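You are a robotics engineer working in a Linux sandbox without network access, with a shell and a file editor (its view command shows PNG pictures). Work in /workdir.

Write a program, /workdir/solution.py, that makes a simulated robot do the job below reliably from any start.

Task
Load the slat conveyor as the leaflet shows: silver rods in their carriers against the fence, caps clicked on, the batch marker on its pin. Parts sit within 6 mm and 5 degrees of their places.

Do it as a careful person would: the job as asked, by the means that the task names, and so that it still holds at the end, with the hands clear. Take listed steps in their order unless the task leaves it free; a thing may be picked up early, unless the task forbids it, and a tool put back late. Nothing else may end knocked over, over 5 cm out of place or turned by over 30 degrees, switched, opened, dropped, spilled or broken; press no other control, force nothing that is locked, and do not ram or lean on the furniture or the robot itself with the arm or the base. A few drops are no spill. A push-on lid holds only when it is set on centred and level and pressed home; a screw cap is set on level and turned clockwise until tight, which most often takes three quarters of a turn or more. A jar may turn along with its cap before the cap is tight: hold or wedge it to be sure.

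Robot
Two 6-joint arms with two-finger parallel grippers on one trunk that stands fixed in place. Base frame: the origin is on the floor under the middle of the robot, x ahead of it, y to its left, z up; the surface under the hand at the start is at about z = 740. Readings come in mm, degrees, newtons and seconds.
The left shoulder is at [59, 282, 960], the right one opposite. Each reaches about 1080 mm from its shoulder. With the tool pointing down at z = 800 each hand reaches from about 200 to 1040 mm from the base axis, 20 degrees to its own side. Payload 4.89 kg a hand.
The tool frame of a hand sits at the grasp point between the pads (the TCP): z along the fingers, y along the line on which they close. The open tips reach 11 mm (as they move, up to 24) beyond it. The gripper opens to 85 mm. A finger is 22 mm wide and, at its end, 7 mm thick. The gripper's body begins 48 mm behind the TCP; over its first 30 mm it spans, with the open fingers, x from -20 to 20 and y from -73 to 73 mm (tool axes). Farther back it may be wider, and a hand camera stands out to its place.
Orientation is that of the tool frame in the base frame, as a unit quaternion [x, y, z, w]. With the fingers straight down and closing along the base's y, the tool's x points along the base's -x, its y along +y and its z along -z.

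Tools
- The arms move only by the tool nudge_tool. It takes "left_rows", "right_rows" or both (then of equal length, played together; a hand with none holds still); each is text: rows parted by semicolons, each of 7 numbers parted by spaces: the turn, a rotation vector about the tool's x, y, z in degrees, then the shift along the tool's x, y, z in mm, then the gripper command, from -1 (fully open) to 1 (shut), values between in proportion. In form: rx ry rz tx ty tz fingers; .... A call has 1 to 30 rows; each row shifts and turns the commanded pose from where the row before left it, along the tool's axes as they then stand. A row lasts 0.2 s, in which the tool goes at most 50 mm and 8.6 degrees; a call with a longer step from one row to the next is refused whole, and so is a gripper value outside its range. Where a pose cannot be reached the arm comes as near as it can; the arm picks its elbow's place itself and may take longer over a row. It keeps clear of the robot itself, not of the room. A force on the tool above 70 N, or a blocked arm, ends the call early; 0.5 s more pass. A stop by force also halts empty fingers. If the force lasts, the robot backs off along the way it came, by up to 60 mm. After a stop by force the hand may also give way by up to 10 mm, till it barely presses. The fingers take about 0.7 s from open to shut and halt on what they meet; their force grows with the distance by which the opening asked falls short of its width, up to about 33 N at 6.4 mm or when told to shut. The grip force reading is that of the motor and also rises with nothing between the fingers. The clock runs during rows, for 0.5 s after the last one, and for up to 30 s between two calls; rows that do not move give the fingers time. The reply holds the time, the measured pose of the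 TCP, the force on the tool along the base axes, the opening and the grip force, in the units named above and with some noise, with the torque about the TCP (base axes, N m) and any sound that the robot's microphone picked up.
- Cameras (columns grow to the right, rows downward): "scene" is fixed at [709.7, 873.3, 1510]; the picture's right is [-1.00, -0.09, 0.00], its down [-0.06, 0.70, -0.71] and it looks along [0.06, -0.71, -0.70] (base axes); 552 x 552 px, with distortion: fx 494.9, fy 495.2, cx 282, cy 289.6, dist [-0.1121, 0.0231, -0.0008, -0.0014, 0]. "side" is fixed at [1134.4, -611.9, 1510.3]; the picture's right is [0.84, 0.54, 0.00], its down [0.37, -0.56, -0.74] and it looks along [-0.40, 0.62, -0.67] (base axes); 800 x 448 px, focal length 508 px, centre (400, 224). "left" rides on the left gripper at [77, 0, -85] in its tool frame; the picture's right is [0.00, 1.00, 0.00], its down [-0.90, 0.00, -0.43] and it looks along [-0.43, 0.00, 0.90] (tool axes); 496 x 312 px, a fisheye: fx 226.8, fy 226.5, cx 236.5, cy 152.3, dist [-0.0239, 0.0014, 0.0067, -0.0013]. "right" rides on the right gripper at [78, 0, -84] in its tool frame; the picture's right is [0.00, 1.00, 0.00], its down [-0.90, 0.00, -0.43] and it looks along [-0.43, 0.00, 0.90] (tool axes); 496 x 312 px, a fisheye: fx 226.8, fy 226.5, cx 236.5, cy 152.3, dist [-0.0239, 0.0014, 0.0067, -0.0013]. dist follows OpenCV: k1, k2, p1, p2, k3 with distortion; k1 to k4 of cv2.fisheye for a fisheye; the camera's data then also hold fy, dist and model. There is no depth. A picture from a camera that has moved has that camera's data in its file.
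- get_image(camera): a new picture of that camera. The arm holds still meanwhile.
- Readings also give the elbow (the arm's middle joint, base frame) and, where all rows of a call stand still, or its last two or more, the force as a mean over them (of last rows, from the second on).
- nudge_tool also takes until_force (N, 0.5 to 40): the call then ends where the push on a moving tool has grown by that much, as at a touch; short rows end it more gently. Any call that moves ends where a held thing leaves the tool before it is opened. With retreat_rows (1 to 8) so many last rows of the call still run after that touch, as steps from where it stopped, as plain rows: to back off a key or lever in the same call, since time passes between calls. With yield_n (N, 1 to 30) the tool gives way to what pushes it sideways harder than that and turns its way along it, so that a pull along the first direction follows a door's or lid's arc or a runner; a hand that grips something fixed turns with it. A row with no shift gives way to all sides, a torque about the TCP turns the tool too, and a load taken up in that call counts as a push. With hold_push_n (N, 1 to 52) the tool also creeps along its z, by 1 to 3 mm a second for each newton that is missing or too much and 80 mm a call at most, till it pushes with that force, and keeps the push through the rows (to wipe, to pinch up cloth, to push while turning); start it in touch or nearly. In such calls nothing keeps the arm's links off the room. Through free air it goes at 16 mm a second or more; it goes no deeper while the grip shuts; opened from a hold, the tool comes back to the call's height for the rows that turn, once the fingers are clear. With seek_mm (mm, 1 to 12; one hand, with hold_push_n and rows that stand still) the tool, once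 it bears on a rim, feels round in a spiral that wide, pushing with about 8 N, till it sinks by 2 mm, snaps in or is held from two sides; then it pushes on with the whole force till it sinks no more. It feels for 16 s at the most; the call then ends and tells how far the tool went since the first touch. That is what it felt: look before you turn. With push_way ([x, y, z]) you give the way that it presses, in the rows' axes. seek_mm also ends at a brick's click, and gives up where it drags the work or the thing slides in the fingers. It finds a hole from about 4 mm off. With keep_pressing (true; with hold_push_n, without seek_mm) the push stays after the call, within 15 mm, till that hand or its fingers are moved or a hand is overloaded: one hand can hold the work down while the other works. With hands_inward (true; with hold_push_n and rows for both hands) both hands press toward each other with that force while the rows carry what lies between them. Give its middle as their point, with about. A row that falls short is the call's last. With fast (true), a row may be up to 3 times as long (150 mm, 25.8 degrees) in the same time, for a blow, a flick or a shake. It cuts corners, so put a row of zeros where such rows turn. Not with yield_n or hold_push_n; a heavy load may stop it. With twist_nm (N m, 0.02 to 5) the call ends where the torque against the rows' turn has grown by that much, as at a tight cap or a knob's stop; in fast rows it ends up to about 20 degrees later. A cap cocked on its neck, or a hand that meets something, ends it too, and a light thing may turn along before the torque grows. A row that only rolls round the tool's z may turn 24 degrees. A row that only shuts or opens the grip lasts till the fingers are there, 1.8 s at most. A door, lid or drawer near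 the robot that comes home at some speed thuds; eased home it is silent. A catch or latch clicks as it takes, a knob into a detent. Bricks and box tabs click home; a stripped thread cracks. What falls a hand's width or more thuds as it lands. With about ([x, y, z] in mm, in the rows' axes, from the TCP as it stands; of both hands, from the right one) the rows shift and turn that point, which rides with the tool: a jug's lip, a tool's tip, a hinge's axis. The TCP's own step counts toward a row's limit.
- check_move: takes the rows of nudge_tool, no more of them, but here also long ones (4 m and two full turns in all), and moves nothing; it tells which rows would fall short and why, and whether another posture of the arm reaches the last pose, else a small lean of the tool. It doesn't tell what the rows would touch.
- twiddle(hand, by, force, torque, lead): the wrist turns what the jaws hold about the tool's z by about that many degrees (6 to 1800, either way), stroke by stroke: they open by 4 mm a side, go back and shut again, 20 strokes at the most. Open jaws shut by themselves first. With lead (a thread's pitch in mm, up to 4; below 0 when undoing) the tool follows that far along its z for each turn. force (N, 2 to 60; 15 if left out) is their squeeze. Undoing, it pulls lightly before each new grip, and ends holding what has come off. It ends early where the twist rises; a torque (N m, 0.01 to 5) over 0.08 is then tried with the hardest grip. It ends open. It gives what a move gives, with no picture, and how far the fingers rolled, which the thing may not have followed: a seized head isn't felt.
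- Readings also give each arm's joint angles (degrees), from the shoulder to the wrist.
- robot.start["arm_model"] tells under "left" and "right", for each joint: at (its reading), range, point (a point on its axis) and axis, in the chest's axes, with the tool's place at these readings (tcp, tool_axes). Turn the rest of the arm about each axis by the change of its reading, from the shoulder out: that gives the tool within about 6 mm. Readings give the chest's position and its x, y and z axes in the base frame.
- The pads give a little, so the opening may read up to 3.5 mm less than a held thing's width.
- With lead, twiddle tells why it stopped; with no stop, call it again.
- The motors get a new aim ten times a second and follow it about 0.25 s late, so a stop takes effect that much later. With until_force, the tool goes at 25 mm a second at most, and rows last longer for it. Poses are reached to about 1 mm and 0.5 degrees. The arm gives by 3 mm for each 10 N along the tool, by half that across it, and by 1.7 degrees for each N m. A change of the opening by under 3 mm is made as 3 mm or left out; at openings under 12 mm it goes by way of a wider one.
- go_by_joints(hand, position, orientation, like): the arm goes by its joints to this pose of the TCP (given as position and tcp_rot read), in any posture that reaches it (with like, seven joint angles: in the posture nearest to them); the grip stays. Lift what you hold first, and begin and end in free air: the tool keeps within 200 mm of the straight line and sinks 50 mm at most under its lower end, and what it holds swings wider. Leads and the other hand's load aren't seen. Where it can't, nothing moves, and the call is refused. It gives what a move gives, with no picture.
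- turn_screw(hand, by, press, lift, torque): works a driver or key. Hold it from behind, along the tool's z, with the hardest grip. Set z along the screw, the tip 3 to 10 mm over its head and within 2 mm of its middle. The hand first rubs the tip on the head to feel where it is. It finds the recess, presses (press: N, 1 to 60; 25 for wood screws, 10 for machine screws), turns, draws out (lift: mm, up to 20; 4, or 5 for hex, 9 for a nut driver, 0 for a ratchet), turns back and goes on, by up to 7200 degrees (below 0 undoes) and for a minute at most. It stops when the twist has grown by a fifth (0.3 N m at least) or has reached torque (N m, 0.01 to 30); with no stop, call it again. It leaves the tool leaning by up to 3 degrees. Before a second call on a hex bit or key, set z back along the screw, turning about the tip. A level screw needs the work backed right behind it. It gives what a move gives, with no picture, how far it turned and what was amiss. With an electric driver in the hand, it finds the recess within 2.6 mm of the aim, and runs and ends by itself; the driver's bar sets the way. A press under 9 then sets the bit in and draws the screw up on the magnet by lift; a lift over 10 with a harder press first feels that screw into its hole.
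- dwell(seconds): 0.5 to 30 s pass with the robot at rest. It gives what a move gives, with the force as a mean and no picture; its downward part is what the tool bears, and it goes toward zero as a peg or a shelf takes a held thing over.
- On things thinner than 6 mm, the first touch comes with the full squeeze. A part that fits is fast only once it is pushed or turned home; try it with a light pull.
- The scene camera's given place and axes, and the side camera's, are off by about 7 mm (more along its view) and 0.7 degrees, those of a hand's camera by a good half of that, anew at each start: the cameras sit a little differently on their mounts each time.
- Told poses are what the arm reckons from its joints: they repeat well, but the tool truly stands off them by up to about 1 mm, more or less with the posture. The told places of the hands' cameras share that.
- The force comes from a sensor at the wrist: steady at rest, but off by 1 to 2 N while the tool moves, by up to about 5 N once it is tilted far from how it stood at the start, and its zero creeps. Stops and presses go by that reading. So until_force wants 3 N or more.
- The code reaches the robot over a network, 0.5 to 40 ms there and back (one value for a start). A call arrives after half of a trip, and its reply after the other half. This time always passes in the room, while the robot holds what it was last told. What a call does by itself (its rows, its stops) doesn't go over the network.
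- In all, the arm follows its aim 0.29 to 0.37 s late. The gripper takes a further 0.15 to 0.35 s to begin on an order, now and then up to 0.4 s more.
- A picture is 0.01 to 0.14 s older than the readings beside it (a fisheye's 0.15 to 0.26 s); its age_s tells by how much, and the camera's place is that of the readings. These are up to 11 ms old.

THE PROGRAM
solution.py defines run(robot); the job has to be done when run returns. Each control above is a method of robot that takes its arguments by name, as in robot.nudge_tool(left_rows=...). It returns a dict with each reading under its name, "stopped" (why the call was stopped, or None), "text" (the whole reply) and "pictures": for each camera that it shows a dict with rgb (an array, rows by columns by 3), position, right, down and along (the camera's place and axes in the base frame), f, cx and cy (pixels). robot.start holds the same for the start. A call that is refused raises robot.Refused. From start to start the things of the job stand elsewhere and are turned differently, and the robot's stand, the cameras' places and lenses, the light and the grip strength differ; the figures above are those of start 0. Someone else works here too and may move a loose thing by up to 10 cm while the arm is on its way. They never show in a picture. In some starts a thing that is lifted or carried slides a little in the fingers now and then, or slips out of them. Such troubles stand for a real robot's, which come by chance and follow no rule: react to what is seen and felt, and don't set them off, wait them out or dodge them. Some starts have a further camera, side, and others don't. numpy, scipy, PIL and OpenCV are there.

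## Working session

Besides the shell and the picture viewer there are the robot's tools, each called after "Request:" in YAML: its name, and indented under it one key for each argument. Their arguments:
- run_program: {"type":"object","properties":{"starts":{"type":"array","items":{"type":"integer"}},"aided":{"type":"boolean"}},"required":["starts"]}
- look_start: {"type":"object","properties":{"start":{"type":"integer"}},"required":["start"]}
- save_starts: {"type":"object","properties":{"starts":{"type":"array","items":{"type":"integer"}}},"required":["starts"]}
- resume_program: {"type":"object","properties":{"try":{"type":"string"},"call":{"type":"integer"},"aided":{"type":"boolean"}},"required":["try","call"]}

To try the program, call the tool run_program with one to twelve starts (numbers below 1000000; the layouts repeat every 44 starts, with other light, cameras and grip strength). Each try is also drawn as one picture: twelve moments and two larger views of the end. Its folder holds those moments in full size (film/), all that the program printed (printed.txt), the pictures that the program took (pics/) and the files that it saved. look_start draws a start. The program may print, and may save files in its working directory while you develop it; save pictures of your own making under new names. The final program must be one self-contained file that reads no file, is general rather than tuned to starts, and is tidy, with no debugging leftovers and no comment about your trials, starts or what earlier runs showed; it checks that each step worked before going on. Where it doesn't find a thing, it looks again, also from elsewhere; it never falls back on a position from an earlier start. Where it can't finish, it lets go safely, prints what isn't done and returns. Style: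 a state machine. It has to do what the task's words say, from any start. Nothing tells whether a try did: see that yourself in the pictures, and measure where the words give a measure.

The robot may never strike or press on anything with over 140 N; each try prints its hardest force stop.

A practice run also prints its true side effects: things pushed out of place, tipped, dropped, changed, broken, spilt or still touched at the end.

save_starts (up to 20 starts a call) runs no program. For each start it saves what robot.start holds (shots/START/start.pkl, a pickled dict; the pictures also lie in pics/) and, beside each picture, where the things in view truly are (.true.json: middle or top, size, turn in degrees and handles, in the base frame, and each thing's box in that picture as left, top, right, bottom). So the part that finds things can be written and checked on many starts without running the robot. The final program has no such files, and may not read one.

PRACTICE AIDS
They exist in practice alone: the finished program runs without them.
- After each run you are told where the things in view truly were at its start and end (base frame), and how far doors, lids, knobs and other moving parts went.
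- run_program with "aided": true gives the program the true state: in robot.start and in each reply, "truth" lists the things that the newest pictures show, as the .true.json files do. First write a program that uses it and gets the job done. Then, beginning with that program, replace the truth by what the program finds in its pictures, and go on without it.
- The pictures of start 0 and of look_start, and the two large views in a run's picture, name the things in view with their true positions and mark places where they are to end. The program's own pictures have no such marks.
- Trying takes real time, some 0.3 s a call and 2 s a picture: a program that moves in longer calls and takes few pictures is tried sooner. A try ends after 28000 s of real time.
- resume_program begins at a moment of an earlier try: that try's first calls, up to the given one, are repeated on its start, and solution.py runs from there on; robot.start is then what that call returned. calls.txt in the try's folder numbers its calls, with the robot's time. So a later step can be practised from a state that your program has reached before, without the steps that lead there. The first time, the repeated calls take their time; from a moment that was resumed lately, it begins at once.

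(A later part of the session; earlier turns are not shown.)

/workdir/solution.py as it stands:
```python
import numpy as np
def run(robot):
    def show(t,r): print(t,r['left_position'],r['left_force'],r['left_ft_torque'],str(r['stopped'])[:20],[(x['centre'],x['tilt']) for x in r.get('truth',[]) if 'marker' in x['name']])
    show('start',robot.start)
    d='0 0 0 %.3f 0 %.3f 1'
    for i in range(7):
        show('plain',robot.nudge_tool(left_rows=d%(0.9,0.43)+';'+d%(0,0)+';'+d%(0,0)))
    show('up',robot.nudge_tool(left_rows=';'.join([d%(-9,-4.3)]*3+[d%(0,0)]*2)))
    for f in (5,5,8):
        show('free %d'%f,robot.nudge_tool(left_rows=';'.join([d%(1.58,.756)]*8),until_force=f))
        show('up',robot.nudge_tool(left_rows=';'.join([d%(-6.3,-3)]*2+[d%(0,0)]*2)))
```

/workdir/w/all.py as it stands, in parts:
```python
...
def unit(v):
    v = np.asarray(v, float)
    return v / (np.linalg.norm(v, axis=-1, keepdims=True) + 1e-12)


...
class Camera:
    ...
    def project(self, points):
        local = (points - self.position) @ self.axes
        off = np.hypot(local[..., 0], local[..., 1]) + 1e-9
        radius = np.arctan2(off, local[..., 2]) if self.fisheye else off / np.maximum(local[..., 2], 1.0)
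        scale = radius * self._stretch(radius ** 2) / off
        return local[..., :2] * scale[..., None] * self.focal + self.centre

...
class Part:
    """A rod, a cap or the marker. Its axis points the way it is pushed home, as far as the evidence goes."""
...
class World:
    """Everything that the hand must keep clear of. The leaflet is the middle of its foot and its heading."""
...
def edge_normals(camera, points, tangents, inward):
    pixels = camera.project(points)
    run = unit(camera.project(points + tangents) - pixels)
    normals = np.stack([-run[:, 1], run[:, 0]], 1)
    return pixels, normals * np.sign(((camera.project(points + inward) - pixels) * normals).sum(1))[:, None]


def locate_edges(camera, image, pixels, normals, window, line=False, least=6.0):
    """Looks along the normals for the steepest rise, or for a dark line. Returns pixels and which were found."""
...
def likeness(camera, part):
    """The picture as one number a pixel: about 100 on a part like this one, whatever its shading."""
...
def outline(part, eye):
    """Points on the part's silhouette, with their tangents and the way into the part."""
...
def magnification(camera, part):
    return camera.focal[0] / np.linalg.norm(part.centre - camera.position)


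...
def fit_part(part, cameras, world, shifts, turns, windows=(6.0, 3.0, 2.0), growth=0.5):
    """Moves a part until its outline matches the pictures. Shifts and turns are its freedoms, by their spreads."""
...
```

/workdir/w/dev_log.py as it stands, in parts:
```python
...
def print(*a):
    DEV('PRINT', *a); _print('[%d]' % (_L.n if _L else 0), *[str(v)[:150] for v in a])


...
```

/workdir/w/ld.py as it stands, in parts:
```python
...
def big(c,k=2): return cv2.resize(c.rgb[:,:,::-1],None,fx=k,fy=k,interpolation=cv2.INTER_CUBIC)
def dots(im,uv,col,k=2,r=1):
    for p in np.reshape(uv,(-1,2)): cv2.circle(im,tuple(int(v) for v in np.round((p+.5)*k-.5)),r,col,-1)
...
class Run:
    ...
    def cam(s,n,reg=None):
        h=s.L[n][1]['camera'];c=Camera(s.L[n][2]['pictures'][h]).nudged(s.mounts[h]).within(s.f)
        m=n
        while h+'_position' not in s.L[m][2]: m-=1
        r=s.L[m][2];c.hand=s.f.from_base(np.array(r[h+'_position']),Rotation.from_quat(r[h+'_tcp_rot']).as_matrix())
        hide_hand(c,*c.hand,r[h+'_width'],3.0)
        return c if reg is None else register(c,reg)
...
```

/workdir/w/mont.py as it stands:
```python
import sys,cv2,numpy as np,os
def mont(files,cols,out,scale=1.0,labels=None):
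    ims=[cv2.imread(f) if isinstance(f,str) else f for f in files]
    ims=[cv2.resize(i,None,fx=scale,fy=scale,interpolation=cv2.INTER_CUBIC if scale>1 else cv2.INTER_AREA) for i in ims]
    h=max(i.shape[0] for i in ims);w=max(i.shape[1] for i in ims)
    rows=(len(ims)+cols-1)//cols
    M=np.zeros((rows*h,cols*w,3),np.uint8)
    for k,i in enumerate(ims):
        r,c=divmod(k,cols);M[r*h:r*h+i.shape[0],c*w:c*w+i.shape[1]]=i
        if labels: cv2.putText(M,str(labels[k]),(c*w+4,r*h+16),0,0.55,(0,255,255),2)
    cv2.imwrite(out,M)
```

```bash
cd /workdir/w; cat > k1.py <<'EOF'
from ld import *
R=Run('019_start95');ims=[]
for n,p in((469,Part('marker',28,np.array([-89.,413.5,14]),X)),(479,Part('marker',28,np.array([0.1,204.8,150.5]),-Z)),(418,Part('marker',28,np.array([12.7,356.8,14]),unit([-.96,-.27,0])))):
    c=R.cam(n,[]);W=World(R.leaflet)
    p=fit_part(p,[c],W,np.eye(3)*[3,3,.01] if n!=479 else np.eye(3)*[1,1,2],[Z*3]).part;print(p)
    pts,t,inw=outline(p,c.position);px,nm=edge_normals(c,pts,t,inw);q,f=locate_edges(c,likeness(c,p),px,nm,4)
    e=-((q-px)*nm).sum(1)/magnification(c,p);st=(pts-p.centre)@p.axis;rad=np.linalg.norm(np.cross(pts-p.centre,p.axis),axis=1)
    for s in np.unique(st.round()): m=(st.round()==s)&f;print('  %d r%.1f'%(s,rad[st.round()==s].mean()),e[m].round(1)[:8],end='')
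    print()
    im=big(c,6);dots(im,px,(0,0,255),6,1);u,v=(c.project(p.centre)*6).astype(int);ims.append(im[max(v-390,0):v+390,u-200:u+200][:700])
mont([cv2.resize(i,(400,700)) for i in ims],3,'m1.png',.8,[469,479,418])
EOF
python3 k1.py
```

```text
Part(kind='marker', size=28, centre=array([-88.85, 414.41,  14.  ]), axis=array([1., 0., 0.]), evidence=0.0)
  -31 r6.0 [ 0.2  0.3  0.2  0.1  0.  -0.  -0.1 -0.1]  -28 r7.1 [-0.   0.1]  -25 r8.3 [0.  0.1]  -22 r9.4 [0.1 0.1]  -18 r10.6 [ 0.1 -0.1]  -15 r11.7 [ 0.1 -0. ]  -12 r12.9 [ 0. -0.]  -9 r14.0 [-0.2 -0.1]  -6 r14.0 [0.1 0. ]  -3 r14.0 [ 0. -0.]  1 r14.0 [-0.   0.1]  4 r14.0 [-0.1  0. ]  8 r14.0 [0.  0.2]  11 r14.0 [-0.   0.1]  14 r14.0 [0.  0.1]  18 r14.0 [-0.  0.]  21 r14.0 [0. 0.]  25 r14.0 [-0. -0.]  28 r14.0 [ 0.1 -0.1]  31 r14.0 [-0.3  0.1  0.1  0.   0.1  0.   0.2  0.3]
Part(kind='marker', size=28, centre=array([  1.75, 205.  , 152.4 ]), axis=array([ 0.,  0., -1.]), evidence=0.0)
  -31 r6.0 [-0.5 -0.6 -0.6 -0.6  0.4  0.1  0.  -0.4]  -28 r7.1 [0.4]  -25 r8.3 [-0.1]  -22 r9.4 [-0.]  -18 r10.6 [-0.2]  -15 r11.7 [-0.3]  -12 r12.9 []  -9 r14.0 []  -6 r14.0 []  -3 r14.0 []  1 r14.0 []  4 r14.0 []  8 r14.0 []  11 r14.0 []  14 r14.0 []  18 r14.0 []  21 r14.0 [-0.3 -0.1]  25 r14.0 [-0.4  0. ]  28 r14.0 [-0.4 -0.1]  31 r14.0 [-0.1  0.7  0.3 -0.1 -0.4 -0.5 -0.7 -0.8]
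Part(kind='marker', size=28, centre=array([ 12.66, 356.77,  14.  ]), axis=array([-0.96, -0.27,  0.  ]), evidence=0.0)
  -31 r6.0 [0.3 0.2 0.2 0.2 0.2 0.1 0.2 0.2]  -28 r7.1 [0.1 0.1]  -25 r8.3 [0.1 0.2]  -22 r9.4 [0.  0.1]  -18 r10.6 [-0.1  0.1]  -15 r11.7 [0.  0.1]  -12 r12.9 [0. 0.]  -9 r14.0 [ 0.  -0.2 -0.4 -0.4 -0.2  0. ]  -6 r14.0 [-0.5 -0.3]  -3 r14.0 [-0.4 -0.3]  1 r14.0 [-0.6 -0.3]  4 r14.0 [-0.6 -0.4]  8 r14.0 [-0.4 -0.5]  11 r14.0 [-0.6 -0.2]  14 r14.0 [ 0.2 -0.1]  18 r14.0 [0.3 0. ]  21 r14.0 [ 0.2 -0.1]  25 r14.0 [0.3 0.1]  28 r14.0 [-0.5 -0.2]  31 r14.0 [0.5 0.5 0.3 0.3 0.2 0.2 0.1 0.1]
```

View /workdir/w/m1.png

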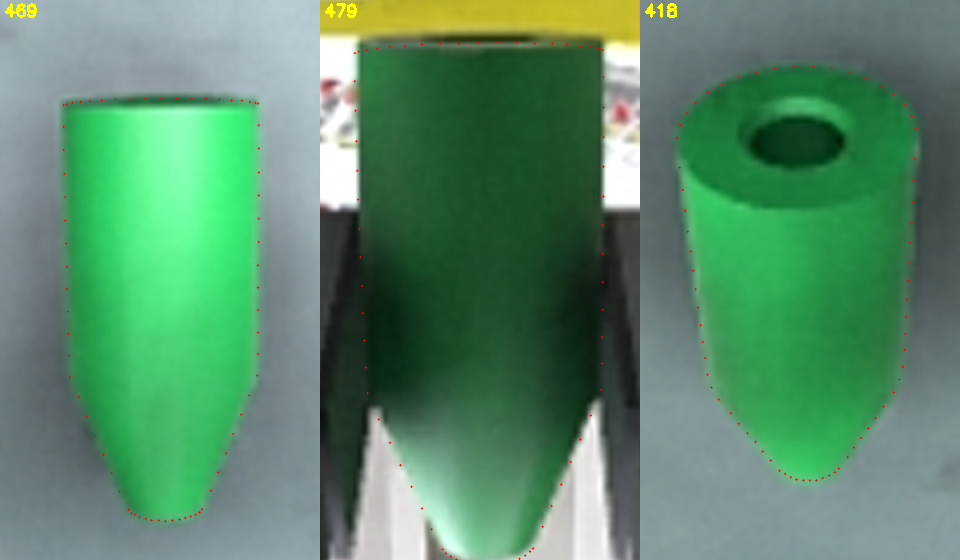

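```bash
cd /workdir/w; ls; wc -l src/*; cat build.sh; cat ed.py
```

```text
a1.py
a2.py
a3.py
a4.py
a5.py
a6.py
a7.py
a8.py
a9.py
all.py
base.py
base2.py
build.sh
c1.py
cal.pkl
coll.py
conv.npy
d0.npy
dev_log.py
e.py
ed.py
ex1.py
ex2.py
ex3.py
ex4.py
ex5.py
exp_flip.py
fit0.pkl
geo.py
h1.py
h2.py
inj.sh
k1.py
ld.py
m1.png
m1.py
m2.png
m2.py
m3.py
m4.py
mont.py
mouth.pkl
n1.py
p1.py
pv.py
q1.py
q2.py
q3.py
r1.py
r2.py
r3.py
sh.py
src
t1.py
t2.py
t3.py
t4.py
t5.py
t6.py
t7.py
t8.py
v1.py
v2.py
v3.py
v4.py
v5.py
v6.py
  162 src/s1_basics.py
  157 src/s2_arm.py
  214 src/s3_solids.py
  228 src/s4_conveyor.py
  332 src/s5_parts.py
  276 src/s6_planning.py
  535 src/s7_job.py
 1904 total
#!/bin/bash
cd /workdir/w
if [ "$1" = final ]; then cat src/s*.py | grep -v '#DEV' > ../solution.py; else cat src/s*.py dev_log.py > ../solution.py; fi
python3 -m py_compile ../solution.py && wc -l ../solution.py; rm -rf ../__pycache__
def sub(f,a,b):
    s=open(f).read(); assert s.count(a)>=1,(f,a); open(f,'w').write(s.replace(a,b))
def cut(f,a,b,new=''):
    s=open(f).read(); i=s.index(a); j=s.index(b,i) if b else len(s); open(f,'w').write(s[:i]+new+s[j:])
f1,f2,f3,f4,f5,f6,f7=['/workdir/w/src/'+n for n in('s1_basics.py','s2_arm.py','s3_solids.py','s4_conveyor.py','s5_parts.py','s6_planning.py','s7_job.py')]
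```

```bash
cd /workdir/w; cat src/s1_basics.py src/s2*.py
```

```text
"""Loads the slat conveyor: rods against the fence, marker on its pin, caps clicked on.

Lengths are in mm and angles in degrees. All planning is done in the conveyor's
frame: its origin is on the table midway between the wheels, X points at the
fence, Y at the pin and Z up. A tool pose is [X, Y, Z, yaw, pitch]. With yaw and
pitch 0 the fingers point down and close along Y; pitch swings them toward +X.
"""
import copy
import functools
import itertools
from dataclasses import dataclass, field, replace
from enum import Enum, auto

import cv2
import numpy as np
from scipy.ndimage import gaussian_filter1d
from scipy.optimize import least_squares
from scipy.spatial.transform import Rotation

X, Y, Z = np.eye(3)

# The conveyor, and the load that the leaflet shows from the pin's end on.
TABLE_HEIGHT = 740.0
TABLE_AREA = np.array([[-315.0, -660.0], [420.0, 660.0]])
BELT_TOP, SLAT_PITCH = 75.2, 29.0
CARRIER_PLATES, CARRIER_HALF_WIDTH, NOTCH_BOTTOM = ((-45.8, -38.4), (32.5, 39.8)), 23.9, 91.3
WHEEL_FACES, WHEEL_Y, WHEEL_Z, WHEEL_RADIUS = (52.9, 61.3), 232.3, 40.7, 36.4
FENCE = np.array([[58.3, -225.0, 88.7], [63.4, 199.6, 125.0]])
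LABEL = np.array([[-61.6, -100.2, 31.3], [-61.6, 100.2, 57.6]])
PIN, PIN_LENGTH = np.array([0.0, 203.0, BELT_TOP]), 24.0
SLOT_SIZES = (25, 20, 32, 20, 25, 32, 20)
SLOT_Y = (5 - 2 * np.arange(7)) * SLAT_PITCH
CAP_COLOURS = {20: "red", 25: "blue", 32: "yellow"}
ROD_LENGTH, NECK_LENGTH, NECK_STEP = 180.0, 17.0, 1.8
CAP_LENGTH, CAP_ENGAGED = 18.0, 15.5
MARKER_LENGTH, MARKER_SIZE = 62.0, 28
LEAFLET_WIDTH, LEAFLET_LENGTH, LEAFLET_LEAN = 420.0, 300.0, 30.0

FULL_OPENING = 85.0


def unit(v):
    v = np.asarray(v, float)
    return v / (np.linalg.norm(v, axis=-1, keepdims=True) + 1e-12)


def wrap(angle):
    return (angle + 180.0) % 360.0 - 180.0


def heading(v):
    return np.degrees(np.arctan2(v[1], v[0]))


def level(angle):
    return np.array([np.cos(np.radians(angle)), np.sin(np.radians(angle)), 0.0])


def turn(vector):
    return cv2.Rodrigues(np.radians(np.asarray(vector, float)))[0]


def turn_between(first, second):
    """The rotation vector, in the first axes, that takes them to the second."""
    return np.degrees(Rotation.from_matrix(first.T @ second).as_rotvec())


def grid(*ranges):
    return np.stack(np.meshgrid(*ranges, indexing="ij"), -1).reshape(-1, len(ranges)).astype(float)


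def tool_axes(pose):
    """The tool's x, y and z as columns, for one pose or a stack of them."""
    yaw, pitch = np.moveaxis(np.radians(np.asarray(pose, float)[..., 3:]), -1, 0)
    cy, sy, cp, sp = np.cos(yaw), np.sin(yaw), np.cos(pitch), np.sin(pitch)
    rows = ([-cp * cy, -sy, sp * cy], [-cp * sy, cy, sp * sy], [-sp, 0 * sp, -cp])
    return np.stack([np.stack(row, -1) for row in rows], -2)


def shifted(pose, shift):
    return pose + np.r_[shift, 0.0, 0.0]


def between(first, last, step, turn_step=8.3):
    """The poses after the first on the way to the last, in steps no longer than given."""
    change = last - first
    count = max(np.linalg.norm(change[:3]) / step, np.linalg.norm(change[3:]) / turn_step)
    count = max(1, int(np.ceil(count)))
    return first + np.arange(1, count + 1)[:, None] / count * change


class Frame:
    """The conveyor's place in the robot's base frame: x, y, z and yaw."""

    def __init__(self, place):
        self.place = np.array(place, float)
        self.origin, self.axes = self.place[:3], turn(Z * self.place[3])

    def to_base(self, position, axes):
        return position @ self.axes.T + self.origin, self.axes @ axes

    def from_base(self, position, axes):
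        return (position - self.origin) @ self.axes, self.axes.T @ axes


class Camera:
    """A picture with the place and the lens that it was taken with."""

    def __init__(self, picture):
        self.rgb = np.ascontiguousarray(picture["rgb"])
        self.position = np.array(picture["position"], float)
        u, _, vt = np.linalg.svd(np.array([picture[k] for k in ("right", "down", "along")], float).T)
        self.axes = u @ vt
        self.focal = np.array([picture["f"], picture.get("fy", picture["f"])], float)
        self.centre = np.array([picture["cx"], picture["cy"]], float)
        self.dist = np.array(picture.get("dist", np.zeros(5)), float)
        self.fisheye = picture.get("model") == "fisheye"
        self.usable = np.ones(self.rgb.shape[:2], np.float32)
        self.channels = {}

    def placed(self, position, axes):
        other = copy.copy(self)
        other.position, other.axes = position, axes
        return other

    def nudged(self, twist):
        return self.placed(self.position + self.axes @ twist[:3], self.axes @ turn(twist[3:]))

    def within(self, frame):
        return self.placed(*frame.from_base(self.position, self.axes))

    def _stretch(self, square):
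        terms = self.dist[:4] if self.fisheye else self.dist[[0, 1, 4]]
        return np.polyval(np.r_[terms[::-1], 1.0], np.minimum(square, 1.7))

    def project(self, points):
        local = (points - self.position) @ self.axes
        off = np.hypot(local[..., 0], local[..., 1]) + 1e-9
        radius = np.arctan2(off, local[..., 2]) if self.fisheye else off / np.maximum(local[..., 2], 1.0)
        scale = radius * self._stretch(radius ** 2) / off
        return local[..., :2] * scale[..., None] * self.focal + self.centre

    def rays(self, pixels):
        plane = (np.asarray(pixels, float) - self.centre) / self.focal
        seen = np.linalg.norm(plane, axis=-1, keepdims=True) + 1e-9
        radius = seen
        for _ in range(8):
            radius = seen / self._stretch(radius ** 2)
        angle = radius if self.fisheye else np.arctan(radius)
        return np.concatenate([plane / seen * np.sin(angle), np.cos(angle)], -1) @ self.axes.T

    def on_level(self, pixels, height):
        rays = self.rays(pixels)
        return self.position + rays * (height - self.position[2]) / np.minimum(rays[..., 2:], -1e-3)


def sample(image, pixels):
    """The image's values at pixels of any array shape; zero outside."""
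    flat = np.asarray(pixels, np.float32).reshape(-1, 2)
    padded = np.resize(flat, (len(flat) // 1024 + 1, 1024, 2)) if len(flat) else np.zeros((1, 1, 2), np.float32)
    values = cv2.remap(image, padded, None, cv2.INTER_LINEAR)
    return values.reshape(-1, *image.shape[2:])[:len(flat)].reshape(pixels.shape[:-1] + image.shape[2:])


# ---------------------------------------------------------------- the arms

class Trouble(Exception):
    """A step did not work out, so the scene has to be looked at again."""


class Reach:
    """Closed-form kinematics of one arm, enough to tell which poses it can take."""

    def __init__(self, start, name):
        model = start["arm_model"][name]
        chest = np.array(start["chest axes"], float).T
        points = np.array(model["point"], float) @ chest.T + start["chest position"]
        tcp = chest @ model["tcp"] + start["chest position"]
        across, tool = unit(chest @ model["axis"][1]), unit(chest @ model["axis"][6])
        self.base = points[0]
        self.length = sum(np.linalg.norm(np.cross(points[a] - points[b], across)) for a, b in ((3, 1), (4, 3)))
        self.offset = (points[6] - points[0]) @ across
        self.wrist = np.linalg.norm(np.cross(points[6] - points[5], tool))
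        self.hand = abs((points[5] - tcp) @ tool)
        self.roll_limit = model["range"][6][1]

    def solve(self, frame, poses):
        """Spare reach, spare roll and the centres of the wrist's housings for each pose."""
        poses = np.atleast_2d(poses)
        position, axes = frame.to_base(poses[:, :3], tool_axes(poses))
        closing, pointing = axes[..., 1], axes[..., 2]
        wrist = position - self.hand * pointing
        out = wrist - self.base
        span = np.maximum(np.hypot(out[:, 0], out[:, 1]), abs(self.offset) + 1)
        bearing = np.arctan2(out[:, 1], out[:, 0]) - np.arcsin(self.offset / span)
        across = np.stack([-np.sin(bearing), np.cos(bearing), 0 * bearing], -1)
        link = unit(np.cross(pointing, across))
        knuckle = wrist - self.wrist * link
        forearm = knuckle - self.offset * across
        stretch = np.linalg.norm(forearm - self.base, axis=1)
        roll = np.degrees(np.arctan2(-(link * closing).sum(1), (np.cross(link, pointing) * closing).sum(1)))
        rough = poses[:, 3] + frame.place[3] - np.degrees(bearing)
        roll = rough + wrap(roll - rough)
        spare = np.minimum(self.length - stretch, stretch - 250.0)
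        spare = np.where(np.abs((pointing * across).sum(1)) < 0.93, spare, -1.0)
        housings = (np.stack([wrist, knuckle, forearm], 1) - frame.origin) @ frame.axes
        return spare, self.roll_limit - np.abs(roll), housings

    def allows(self, frame, poses):
        spare, roll, _ = self.solve(frame, poses)
        return bool(spare.min() > 10.0 and roll.min() > 4.0)


class Arm:
    """Moves one hand through poses in the conveyor's frame and takes its pictures."""

    def __init__(self, robot, name, frame):
        self.robot, self.name, self.frame = robot, name, frame
        self.side = 1.0 if name == "left" else -1.0
        self.reach = Reach(robot.start, name)
        self.reading = robot.start
        self.opening = FULL_OPENING
        self.mount = np.zeros(6)
        self.sounds = []
        self.pose = np.zeros(5)
        self._adopt_reading()

    @property
    def width(self):
        return self.reading[self.name + "_width"]

    @property
    def force(self):
        return np.array(self.reading[self.name + "_force"], float) @ self.frame.axes

    def measured(self):
        position = np.array(self.reading[self.name + "_position"], float)
        return self.frame.from_base(position, Rotation.from_quat(self.reading[self.name + "_tcp_rot"]).as_matrix())

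    def reaches(self, poses):
        return self.reach.allows(self.frame, poses)

    def rebase(self, frame):
        self.aim = frame.from_base(*self.frame.to_base(*self.aim))
        self.frame = frame
        self._name_pose()

    def _adopt_reading(self):
        self.aim = self.measured()
        self._name_pose()

    def _name_pose(self):
        position, axes = self.aim
        yaw = self.pose[3] + wrap(heading(axes[:, 1]) - 90.0 - self.pose[3])
        self.pose = np.r_[position, yaw, np.degrees(np.arctan2(axes[:, 2] @ level(yaw), -axes[2, 2]))]

    def _send(self, rows, **options):
        fingers = 1.0 - 2.0 * self.opening / FULL_OPENING
        text = "; ".join(" ".join(f"{value:.4f}" for value in (*row, fingers)) for row in rows)
        try:
            self.reading = self.robot.nudge_tool(**{self.name + "_rows": text}, **options)
        except self.robot.Refused as refusal:
            self._adopt_reading()
            raise Trouble(f"a move was refused ({refusal})") from None
        if self.reading.get("heard"):
            self.sounds.append(str(self.reading["heard"]))
        return self.reading["stopped"]

    def follow(self, poses, rest=0, **options):
        """Plays one row for each pose, and so many more at rest. Returns why it was stopped, or None."""
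        poses = np.vstack([self.pose, self.pose, poses] + [poses[-1]] * rest)
        for first in range(0, len(poses) - 1, 30):
            part, rows = poses[first:first + 31], []
            for pose in part[1:]:
                (position, axes), self.aim = self.aim, (pose[:3], tool_axes(pose))
                rows.append(np.r_[turn_between(axes, self.aim[1]), (pose[:3] - position) @ axes])
            stopped = self._send(rows, **options)
            position, axes = self.measured()
            self.pose = part[-1]
            if stopped:
                line = np.vstack([between(a, b, 0.1, 0.2) for a, b in zip(part, part[1:])])
                apart = np.linalg.norm(line[:, :3] - position, axis=1)
                self.pose = line[np.argmin(apart + 100 * np.linalg.norm(tool_axes(line) - axes, axis=(1, 2)))]
                self.aim = (self.pose[:3], tool_axes(self.pose))
            astray = np.linalg.norm(position - self.aim[0]), np.linalg.norm(turn_between(axes, self.aim[1]))
            if astray[0] > (4.0 if stopped else 10.0) + np.linalg.norm(self.force) / 2.5 or astray[1] > 3.5:
                self._adopt_reading()
                stopped = stopped or "the arm fell short"
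            if stopped:
                return stopped
        if rest:
            self.aim = self.measured()
        return None

    def move(self, pose, step=25.0, **options):
        return self.follow(between(self.pose, pose, step), **options)

    def shift(self, shift, step=25.0, **options):
        return self.move(shifted(self.pose, shift), step, **options)

    def trim(self, pose, tolerance=0.4):
        """Corrects the aim until the measured pose is the given one."""
        for _ in range(4):
            position, axes = self.measured()
            twist = turn_between(axes, tool_axes(pose))
            if np.linalg.norm(pose[:3] - position) < tolerance and np.linalg.norm(twist) < 0.6:
                break
            twist *= np.linalg.norm(twist) > 0.35
            self._send([np.r_[twist, (pose[:3] - position) @ axes], np.zeros(6)])
        self.pose, self.aim = pose, (pose[:3], tool_axes(pose))

    def grip(self, opening):
        self.opening = opening
        self._send([np.zeros(6)])
        return self.width

    def picture(self):
        """A picture at the place that the robot tells for its camera, in the base frame."""
        return Camera(self.robot.get_image(camera=self.name)["pictures"][self.name])
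```

```bash
cd /workdir/w; cat src/s7*.py | head -420
```

```text
# ---------------------------------------------------------------- the job

# Poses from which the left hand surveys its half of the table; the right hand's are their mirror images.
VIEWS = np.array([(-170, 400, 260, 0, 0), (-100, 440, 200, -90, 0), (-100, 290, 190, -90, 0),
                  (-150, 110, 230, 0, 0), (-40, 100, 195, 60, 0), (-160, 90, 160, 0, 55)], float)
FURTHER_VIEWS = np.array([(-10, 480, 230, -90, 0), (-30, 330, 250, 0, 20), (-220, 520, 200, -90, 0),
                          (-200, 170, 190, -90, 0), (-220, 60, 170, 0, 20), (-20, 60, 250, 0, 0)], float)
PARK = np.array([500.0, 500.0, 1060.0])
SEARCH = np.array([(0, 0), (1.6, 0), (-1.6, 0), (0, 1.6), (0, -1.6), (1.9, 1.9), (-1.9, -1.9), (1.9, -1.9), (-1.9, 1.9),
                   (3.3, 0), (-3.3, 0)])
MOST_TROUBLES, MOST_TRIES = 30, 8


class State(Enum):
    LOCATE = auto()
    SURVEY = auto()
    CHOOSE = auto()
    INSPECT = auto()
    GRASP = auto()
    CARRY = auto()
    SEAT_ROD = auto()
    SET_MARKER = auto()
    FIT_CAP = auto()
    SET_DOWN = auto()
    RELEASE = auto()
    PUSH_HOME = auto()
    DRAW_OUT = auto()
    RECOVER = auto()
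    FINISH = auto()
    DONE = auto()


def fit_home(home, cameras, world, expected):
    """The part that is at or near this home, or None. An expected part stays unless the pictures deny it."""
    views, fits = seeing(cameras, home, 3), []
    for back in (0.0, 12.0):
        start = replace(home, centre=home.centre - back * home.axis)
        fits.append(fit_part(start, views, world, [5.0 * home.axis, *home.radial(np.array([0, np.pi / 2]))], []))
        if fits[0].quality > 0.8:
            break
    fit, shown = max(fits, key=lambda fit: fit.quality), showing(home, cameras, world)
    DEV('home', home.name, fit.part.centre - home.centre, fit.quality, fit.count, shown)  #DEV
    aside = np.linalg.norm(np.cross(fit.part.centre - home.centre, home.axis))
    if fit.quality < (0.7 if expected else 0.5) or fit.count < 16 or aside > 5:
        return expected if shown is None or shown > 0.7 else None
    if home.kind == "rod":
        return oriented(replace(fit.part, evidence=expected.evidence + 0.4 if expected else 0.2), views, world)
    return fit.part


def shortfall(part, home):
    """How far a part still has to go along its axis to be home."""
    return (home.centre - part.centre) @ home.axis


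class Job:
    """The state machine. Each state is a method that returns the next state or raises Trouble."""

    def __init__(self, robot):
        self.robot = robot
        self.frame = Frame([0.0, 0.0, TABLE_HEIGHT, 0.0])
        self.arms = [Arm(robot, name, self.frame) for name in ("left", "right")]
        self.homes = homes()
        self.rod_for = dict(zip(self.homes[-len(SLOT_SIZES):], self.homes))
        self.filled, self.loose, self.clicked = {}, [], set()
        self.tries = dict.fromkeys(self.homes, 0)
        self.leaflet = np.array([600.0, 0.0, 0.0])
        self.arm = self.home = self.grasp = self.drop = self.drag = self.held = None
        self.troubles, self.retries, self.calibrated, self.fresh = 0, 0, False, False

    def run(self):
        handlers = {State.LOCATE: self.locate, State.SURVEY: self.survey, State.CHOOSE: self.choose,
                    State.INSPECT: self.inspect, State.GRASP: self.take, State.CARRY: self.carry,
                    State.SEAT_ROD: self.seat_rod, State.SET_MARKER: self.set_marker, State.FIT_CAP: self.fit_cap,
                    State.SET_DOWN: self.set_down, State.RELEASE: self.release, State.PUSH_HOME: self.push_home,
                    State.DRAW_OUT: self.draw_out, State.RECOVER: self.recover, State.FINISH: self.finish}
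        state = State.LOCATE
        while state is not State.DONE:
            try:
                DEV('state', state.name)  #DEV
                state = handlers[state]()
            except Trouble as trouble:
                print(f"{state.name.lower().replace('_', ' ')}: {trouble}")
                self.troubles += 1
                state = State.RECOVER if self.troubles < MOST_TROUBLES else State.FINISH

    # ---- moving and looking

    @property
    def world(self):
        return World(self.leaflet, self.loose + list(self.filled.values()))

    def use(self, arm):
        """Makes this the working arm, after moving the other one out of its way."""
        if self.arm is not arm:
            self.park(self.arms[arm is self.arms[0]])
            self.arm = arm

    def park(self, arm):
        self.travel(arm, np.r_[self.frame.from_base(PARK * (1, arm.side, 1), np.eye(3))[0], 0.0, 0.0])

    def skin(self, arm):
        skin = hand_skin(round(max(arm.width, arm.opening)))
        return np.vstack([skin, self.held.skin()]) if self.held and arm is self.arm else skin

    def travel(self, arm, pose):
        if np.abs(arm.pose - pose).max() > 1.0:
            way = route(arm, pose, self.skin(arm), self.world)
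            if way is None:
                raise Trouble("there is no clear way for the arm")
            self.expect(arm.follow(way, rest=2))

    def go_to_view(self, view):
        """Takes the hand to a view, or as near to it as the arm reaches. Returns whether it could."""
        for pose in (shifted(view, -X * back) for back in range(0, 200, 10)):
            if self.arm.reaches(pose) and route(self.arm, pose, self.skin(self.arm), self.world) is not None:
                self.travel(self.arm, pose)
                return True
        return False

    @staticmethod
    def expect(stopped):
        if stopped:
            raise Trouble(f"a move ended early ({stopped})")

    def feel(self, pose, force, step=2.5):
        """Moves toward the pose until something pushes back. Returns the way that was left."""
        stopped = self.arm.move(pose, step, until_force=force)
        if stopped and "as much as was asked" not in stopped:
            self.expect(stopped)
        return pose[:3] - self.arm.pose[:3]

    def look(self, arm):
        camera = arm.picture().nudged(arm.mount).within(self.frame)
        hide_hand(camera, *arm.measured(), arm.width, 3.0)
        return camera

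    def tour(self, views):
        """Pictures from those of the views that can be reached, with the arm, its pose and its opening."""
        shots = []
        for arm in self.arms[::-1] if self.arm is self.arms[1] else self.arms:
            self.use(arm)
            arm.grip(FULL_OPENING)
            for view in views * (1, arm.side, 1, arm.side, 1):
                if self.go_to_view(view):
                    shots.append((arm, arm.picture(), self.frame.to_base(*arm.measured()), arm.width))
        return shots

    def calibrated_tour(self, views):
        """Takes a tour, and fits the conveyor's frame and the cameras' mounts to the first one."""
        shots = self.tour(views)
        if not self.calibrated:
            for _, camera, hand, width in shots:
                hide_hand(camera, *hand, width, 6.0)
            rough = find_conveyor([camera for _, camera, *_ in shots]) or self.frame
            frame, mounts, _, quality = calibrate(rough, [(int(arm.side < 0), camera) for arm, camera, *_ in shots])
            DEV('calibrated', frame.place, quality)  #DEV
            matched = quality > (0.45 if self.troubles else 0.6)
            self.rebase(frame if matched else rough)
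            if not matched:
                raise Trouble("the pictures do not match the conveyor")
            for arm, mount in zip(self.arms, mounts):
                arm.mount = mount
        cameras = []
        for arm, camera, hand, width in shots:
            camera = camera.nudged(arm.mount).within(self.frame)
            hide_hand(camera, *self.frame.from_base(*hand), width, 3.0)
            cameras.append(register(camera, list(self.filled.values())))
        if not self.calibrated:
            self.leaflet = find_leaflet(cameras + [Camera(self.robot.start["pictures"]["scene"]).within(self.frame)])
            self.calibrated = True
        return cameras

    def rebase(self, frame):
        self.frame = frame
        for arm in self.arms:
            arm.rebase(frame)

    def take_stock(self, cameras):
        """Works out from the pictures which homes are filled and where the other parts are."""
        expected, self.filled, self.loose = self.filled, {}, []
        for home in self.homes[::-1]:
            if self.tries[home] and home not in self.filled:
                others = World(self.leaflet, [part for place, part in expected.items() if place is not home])
                self.note_home(home, fit_home(home, cameras, others, expected.get(home)))
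        missing = [home for home in self.homes if home not in self.filled]
        for part in self.loose:
            missing.remove(next(home for home in missing if home.like(part)))
        self.loose += find_loose(missing, cameras, self.world)
        self.clicked = {home for home in self.clicked & set(self.filled) if shortfall(self.filled[home], home) < 4.0}

    def note_home(self, home, part):
        """Records what is seen at a home. A cap can only be there on its rod; a rod the wrong way round is loose."""
        self.filled.pop(home, None)
        if part and (part.axis @ home.axis < 0 or (home.kind == "marker" and shortfall(part, home) > 5.0)):
            self.loose.append(part)
        elif part:
            self.filled[home] = part
            if home.kind == "cap":
                self.filled[self.rod_for[home]] = self.rod_for[home]

    def measure_hold(self):
        """Finds how the part sits in the fingers now, together with any error of the arm's own reckoning."""
        position, axes = self.arm.measured()
        part = self.held.carried(position, axes)
        camera = register(self.look(self.arm), self.world.parts + [part])
        fit = fit_part(part, [camera], self.world, np.diag([1.5, 1.0, 3.0]), [3.0 * axes[:, 1]])
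        DEV('hold', part, fit)  #DEV
        if fit.quality > 0.5 and fit.count >= 12:
            self.held = fit.part.relative(position, axes)

    # ---- the states

    def locate(self):
        """Finds the conveyor roughly, if need be with the hands looking out from elsewhere."""
        frame = find_conveyor([Camera(picture) for picture in self.robot.start["pictures"].values()])
        for yaw, pitch in ((0.0, 15.0), (-40.0, 25.0), (20.0, 35.0)):
            if frame is None:
                for arm in self.arms:
                    lookout = self.frame.from_base(np.array([560.0, 300.0 * arm.side, 1090.0]), np.eye(3))[0]
                    self.expect(arm.move(np.r_[lookout, yaw * arm.side, pitch], rest=2))
                scene = Camera(self.robot.get_image(camera="scene")["pictures"]["scene"])
                frame = find_conveyor([scene] + [arm.picture() for arm in self.arms])
        if frame is None:
            print("The conveyor is not to be seen.")
            return State.FINISH
        self.rebase(frame)
        return State.SURVEY

    def survey(self):
        """Looks the whole table over, and from further places if a part is missing."""
        cameras = self.calibrated_tour(VIEWS)
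        self.take_stock(cameras)
        if len(self.world.parts) < len(self.homes):
            self.take_stock(cameras + self.calibrated_tour(FURTHER_VIEWS))
        DEV('stock', self.frame.place, self.leaflet, self.loose, list(self.filled.values()))  #DEV
        self.fresh = True
        return State.CHOOSE

    def choose(self):
        """Plans the next transfer in the leaflet's order. Caps that the rods would cover are first moved aside."""
        to_come = [home for home in self.homes if home not in self.filled and home.kind != "cap"]
        for cap in [part for part in self.loose if part.kind == "cap" and to_come]:
            if self.in_the_way(cap, to_come):
                self.home = next(home for home in self.homes[::-1] if home.like(cap))
                _, self.grasp, self.drop = best_detour(self.arms, [cap], self.home, self.world, to_come)
                if self.grasp:
                    return State.INSPECT
        for self.home in self.homes:
            if self.tries[self.home] >= MOST_TRIES:
                continue
            if self.home in self.filled and self.needs_push(self.home):
                return State.PUSH_HOME
            parts = [part for part in self.loose if part.like(self.home)]
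            if parts and self.home not in self.filled and (self.home.kind != "cap" or self.rod_for[self.home] in self.filled):
                cost, self.grasp, self.drop = best_transfer(self.arms, parts, self.home, True, self.world)
                if cost > 9:
                    detour = best_detour(self.arms, parts, self.home, self.world, [])
                    _, self.grasp, self.drop = detour if detour[1] else (cost, self.grasp, self.drop)
                if self.grasp:
                    return State.INSPECT
                drags = (best_drag(self.arms, part, self.home, self.world) for part in parts)
                self.drag = next(filter(None, drags), None)
                if self.drag:
                    return State.DRAW_OUT
        return State.FINISH if self.fresh else State.SURVEY

    def in_the_way(self, cap, to_come):
        """Whether a loose cap would be hard to see or to take once the rods are on the conveyor."""
        return cap.centre[0] > -135 and min(home.distance(np.r_[cap.centre[:2], home.centre[2]]) for home in to_come) < 40

    def needs_push(self, home):
        if home.kind == "cap":
            return home not in self.clicked
        return home.kind == "rod" and shortfall(self.filled[home], home) > 4.5

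    def inspect(self):
        """Hovers over the part and makes sure of where and how it lies now."""
        grasp, planned = self.grasp, self.grasp.part
        DEV('plan', self.homes.index(self.home), grasp.arm.name, planned, grasp.pose, grasp.opening, self.drop)  #DEV
        self.tries[self.home] += 1
        self.fresh, self.retries = False, 0
        self.use(grasp.arm)
        self.arm.grip(FULL_OPENING)
        self.travel(self.arm, grasp.view)
        self.sight(grasp)
        return State.GRASP if grasp.part.axis @ planned.axis > 0 else State.CHOOSE

    def sight(self, grasp):
        """Corrects a grasp by a new picture of its part."""
        part = grasp.part
        camera, others = self.look(self.arm), self.world.without(part)
        fit = fit_resting(part, [camera], others)
        DEV('inspect', part, fit)  #DEV
        if fit.count < 16:
            return
        if fit.quality < 0.35 or np.linalg.norm(fit.part.centre - part.centre) > 8:
            raise Trouble(f"the {part.name} is no longer where it was")
        if fit.quality > 0.55:
            grasp.yaw += 0.0 if part.upright else wrap(heading(fit.part.axis) - heading(part.axis))
            self.loose[self.loose.index(part)] = grasp.part = oriented(fit.part, [camera], others)

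    def take(self):
        """Comes down on the part, looks once more, grips it and lifts it."""
        arm, grasp, axis = self.arm, self.grasp, self.grasp.part.axis
        arm.grip(grasp.opening)
        near = shifted(grasp.pose, 0.4 * grasp.away)
        self.expect(arm.follow(np.vstack([between(arm.pose, grasp.hover, 20.0), between(grasp.hover, near, 20.0)]), rest=2))
        self.sight(grasp)
        if grasp.part.axis @ axis < 0:
            self.expect(arm.shift(0.6 * grasp.away))
            return State.CHOOSE
        arm.trim(shifted(grasp.pose, 0.4 * grasp.away), 0.7)
        if np.linalg.norm(self.feel(grasp.pose, 7.0, 5.0)) > 4.0:
            raise Trouble(f"the fingers met something on the way to the {grasp.part.name}")
        width = arm.grip(0.0)
        DEV('width', grasp.part.name, width, arm.measured()[0] - grasp.pose[:3])  #DEV
        if not -4.5 < width - 2 * grasp.part.radius < 2.0:
            raise Trouble(f"the fingers closed to {width:.0f} mm on the {grasp.part.name}")
        self.held = grasp.part.relative(*arm.measured())
        self.held.centre[1] = 0.0
        self.loose.remove(grasp.part)
        free = shifted(grasp.pose, 4 * Z + grasp.slide)
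        corners = [arm.pose, shifted(grasp.pose, 4 * Z), free, shifted(free, grasp.away)]
        self.expect(arm.follow(np.vstack([between(a, b, 15.0) for a, b in zip(corners, corners[1:])])))
        return State.CARRY

    def carry(self):
        """Brings the part before its place and checks how it is held."""
        self.travel(self.arm, shifted(self.drop.pose(self.held), self.drop.lead_in[0]))
        self.check_grip()
        if self.held.kind != "rod":
            self.measure_hold()
        else:  #DEV
            self.look(self.arm); DEV('hold', self.held.carried(*self.arm.measured()))  #DEV
        if drop_cost(self.arm, self.held, self.drop, self.world) == np.inf:
            raise Trouble(f"the {self.held.name} has shifted too far in the fingers")
        if not self.drop.final:
            return State.SET_DOWN
        return {"rod": State.SEAT_ROD, "marker": State.SET_MARKER, "cap": State.FIT_CAP}[self.held.kind]

    @property
    def gripping(self):
        return self.arm.width > 2 * min(self.held.radius, self.held.half) - 6

    def check_grip(self):
        if not self.gripping:
            raise Trouble(f"the {self.held.name} has slipped out of the fingers")

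    def line_up(self, shift):
        """Goes to the last pose plus a shift, as exactly as the arm can. Returns the last pose."""
        pose = self.drop.pose(self.held)
        self.expect(self.arm.move(shifted(pose, shift), 12.0, rest=2))
        self.arm.trim(shifted(pose, shift))
        return pose

    def seat_rod(self):
        """Lays the rod into its carrier and slides it up to the fence."""
        gap = FENCE_GAP + 10.0 * self.retries
        pose = self.line_up(Z * 42 - X * gap)
        high = -self.feel(shifted(pose, -Z * 7 - X * gap), 6.0, 5.0)[2] - 7
        DEV('rod height', high)  #DEV
        if 2.5 < high < 18.0:
            high = -self.feel(shifted(pose, -Z * 7 - X * gap), 14.0)[2] - 7 + self.arm.force[2] / 3
            DEV('rod height 2', high)  #DEV
        if high > 9.0:
            raise Trouble("the rod does not go down into its carrier")
        self.expect(self.arm.shift(Z * (1.2 + max(0.0, self.arm.force[2]) / 3.2)))
        left = self.feel(shifted(self.arm.pose, X * (gap + 22)), 5.0, 4.0)
        DEV('rod fence', left[0] - 22, self.arm.force)  #DEV
        if left[0] < 0.5:
            raise Trouble("the rod does not meet the fence")
        self.expect(self.arm.shift(-X * 0.8))
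        return State.RELEASE

    def thread(self, depth, force):
        """Pushes the held part over its pin or neck, trying places all round while it meets the rim."""
        way = self.drop.goal.axis
        across = np.array([np.cross(way, Y), Y])
        for offset in SEARCH @ across:
            pose = self.line_up(offset - way * (depth + 5))
            left = self.feel(shifted(pose, offset + way * 6), force, 1.8) @ way - 6
            DEV('threaded', self.held.name, offset, left, self.arm.force)  #DEV
            if left < 7.0:
                return True
            self.expect(self.arm.shift(-way * max(depth + 5 - left, 3.0)))
            self.check_grip()
        return False

    def set_marker(self):
        """Lowers the marker onto its pin."""
        if not self.thread(PIN_LENGTH, 5.0):
            raise Trouble("the marker does not go onto its pin")
        return State.RELEASE

    def fit_cap(self):
        """Slides the cap over the rod's neck and pushes until it clicks."""
        arm = self.arm
        arm.sounds.clear()
        if not self.thread(CAP_ENGAGED, 10.0):
            self.held = weighed(self.held, -1.3)
            raise Trouble("the cap does not go over the rod's neck")
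        if not arm.sounds:
            self.feel(shifted(arm.pose, X * 13), 24.0, 1.5)
        DEV('cap pushed', arm.pose - self.drop.pose(self.held), arm.force, arm.sounds)  #DEV
        if arm.sounds:
            self.clicked.add(self.home)
        self.expect(arm.shift(-X * max(0.0, -arm.force[0]) / 3.2))
        return State.RELEASE

    def set_down(self):
        """Puts the part on the table, to be taken again."""
        pose = self.line_up(Z * 14)
        self.feel(shifted(pose, -Z * 1.5), 4.0)
        return State.RELEASE

    def release(self):
        """Lets go, backs off and checks that the part has stayed in its place."""
```

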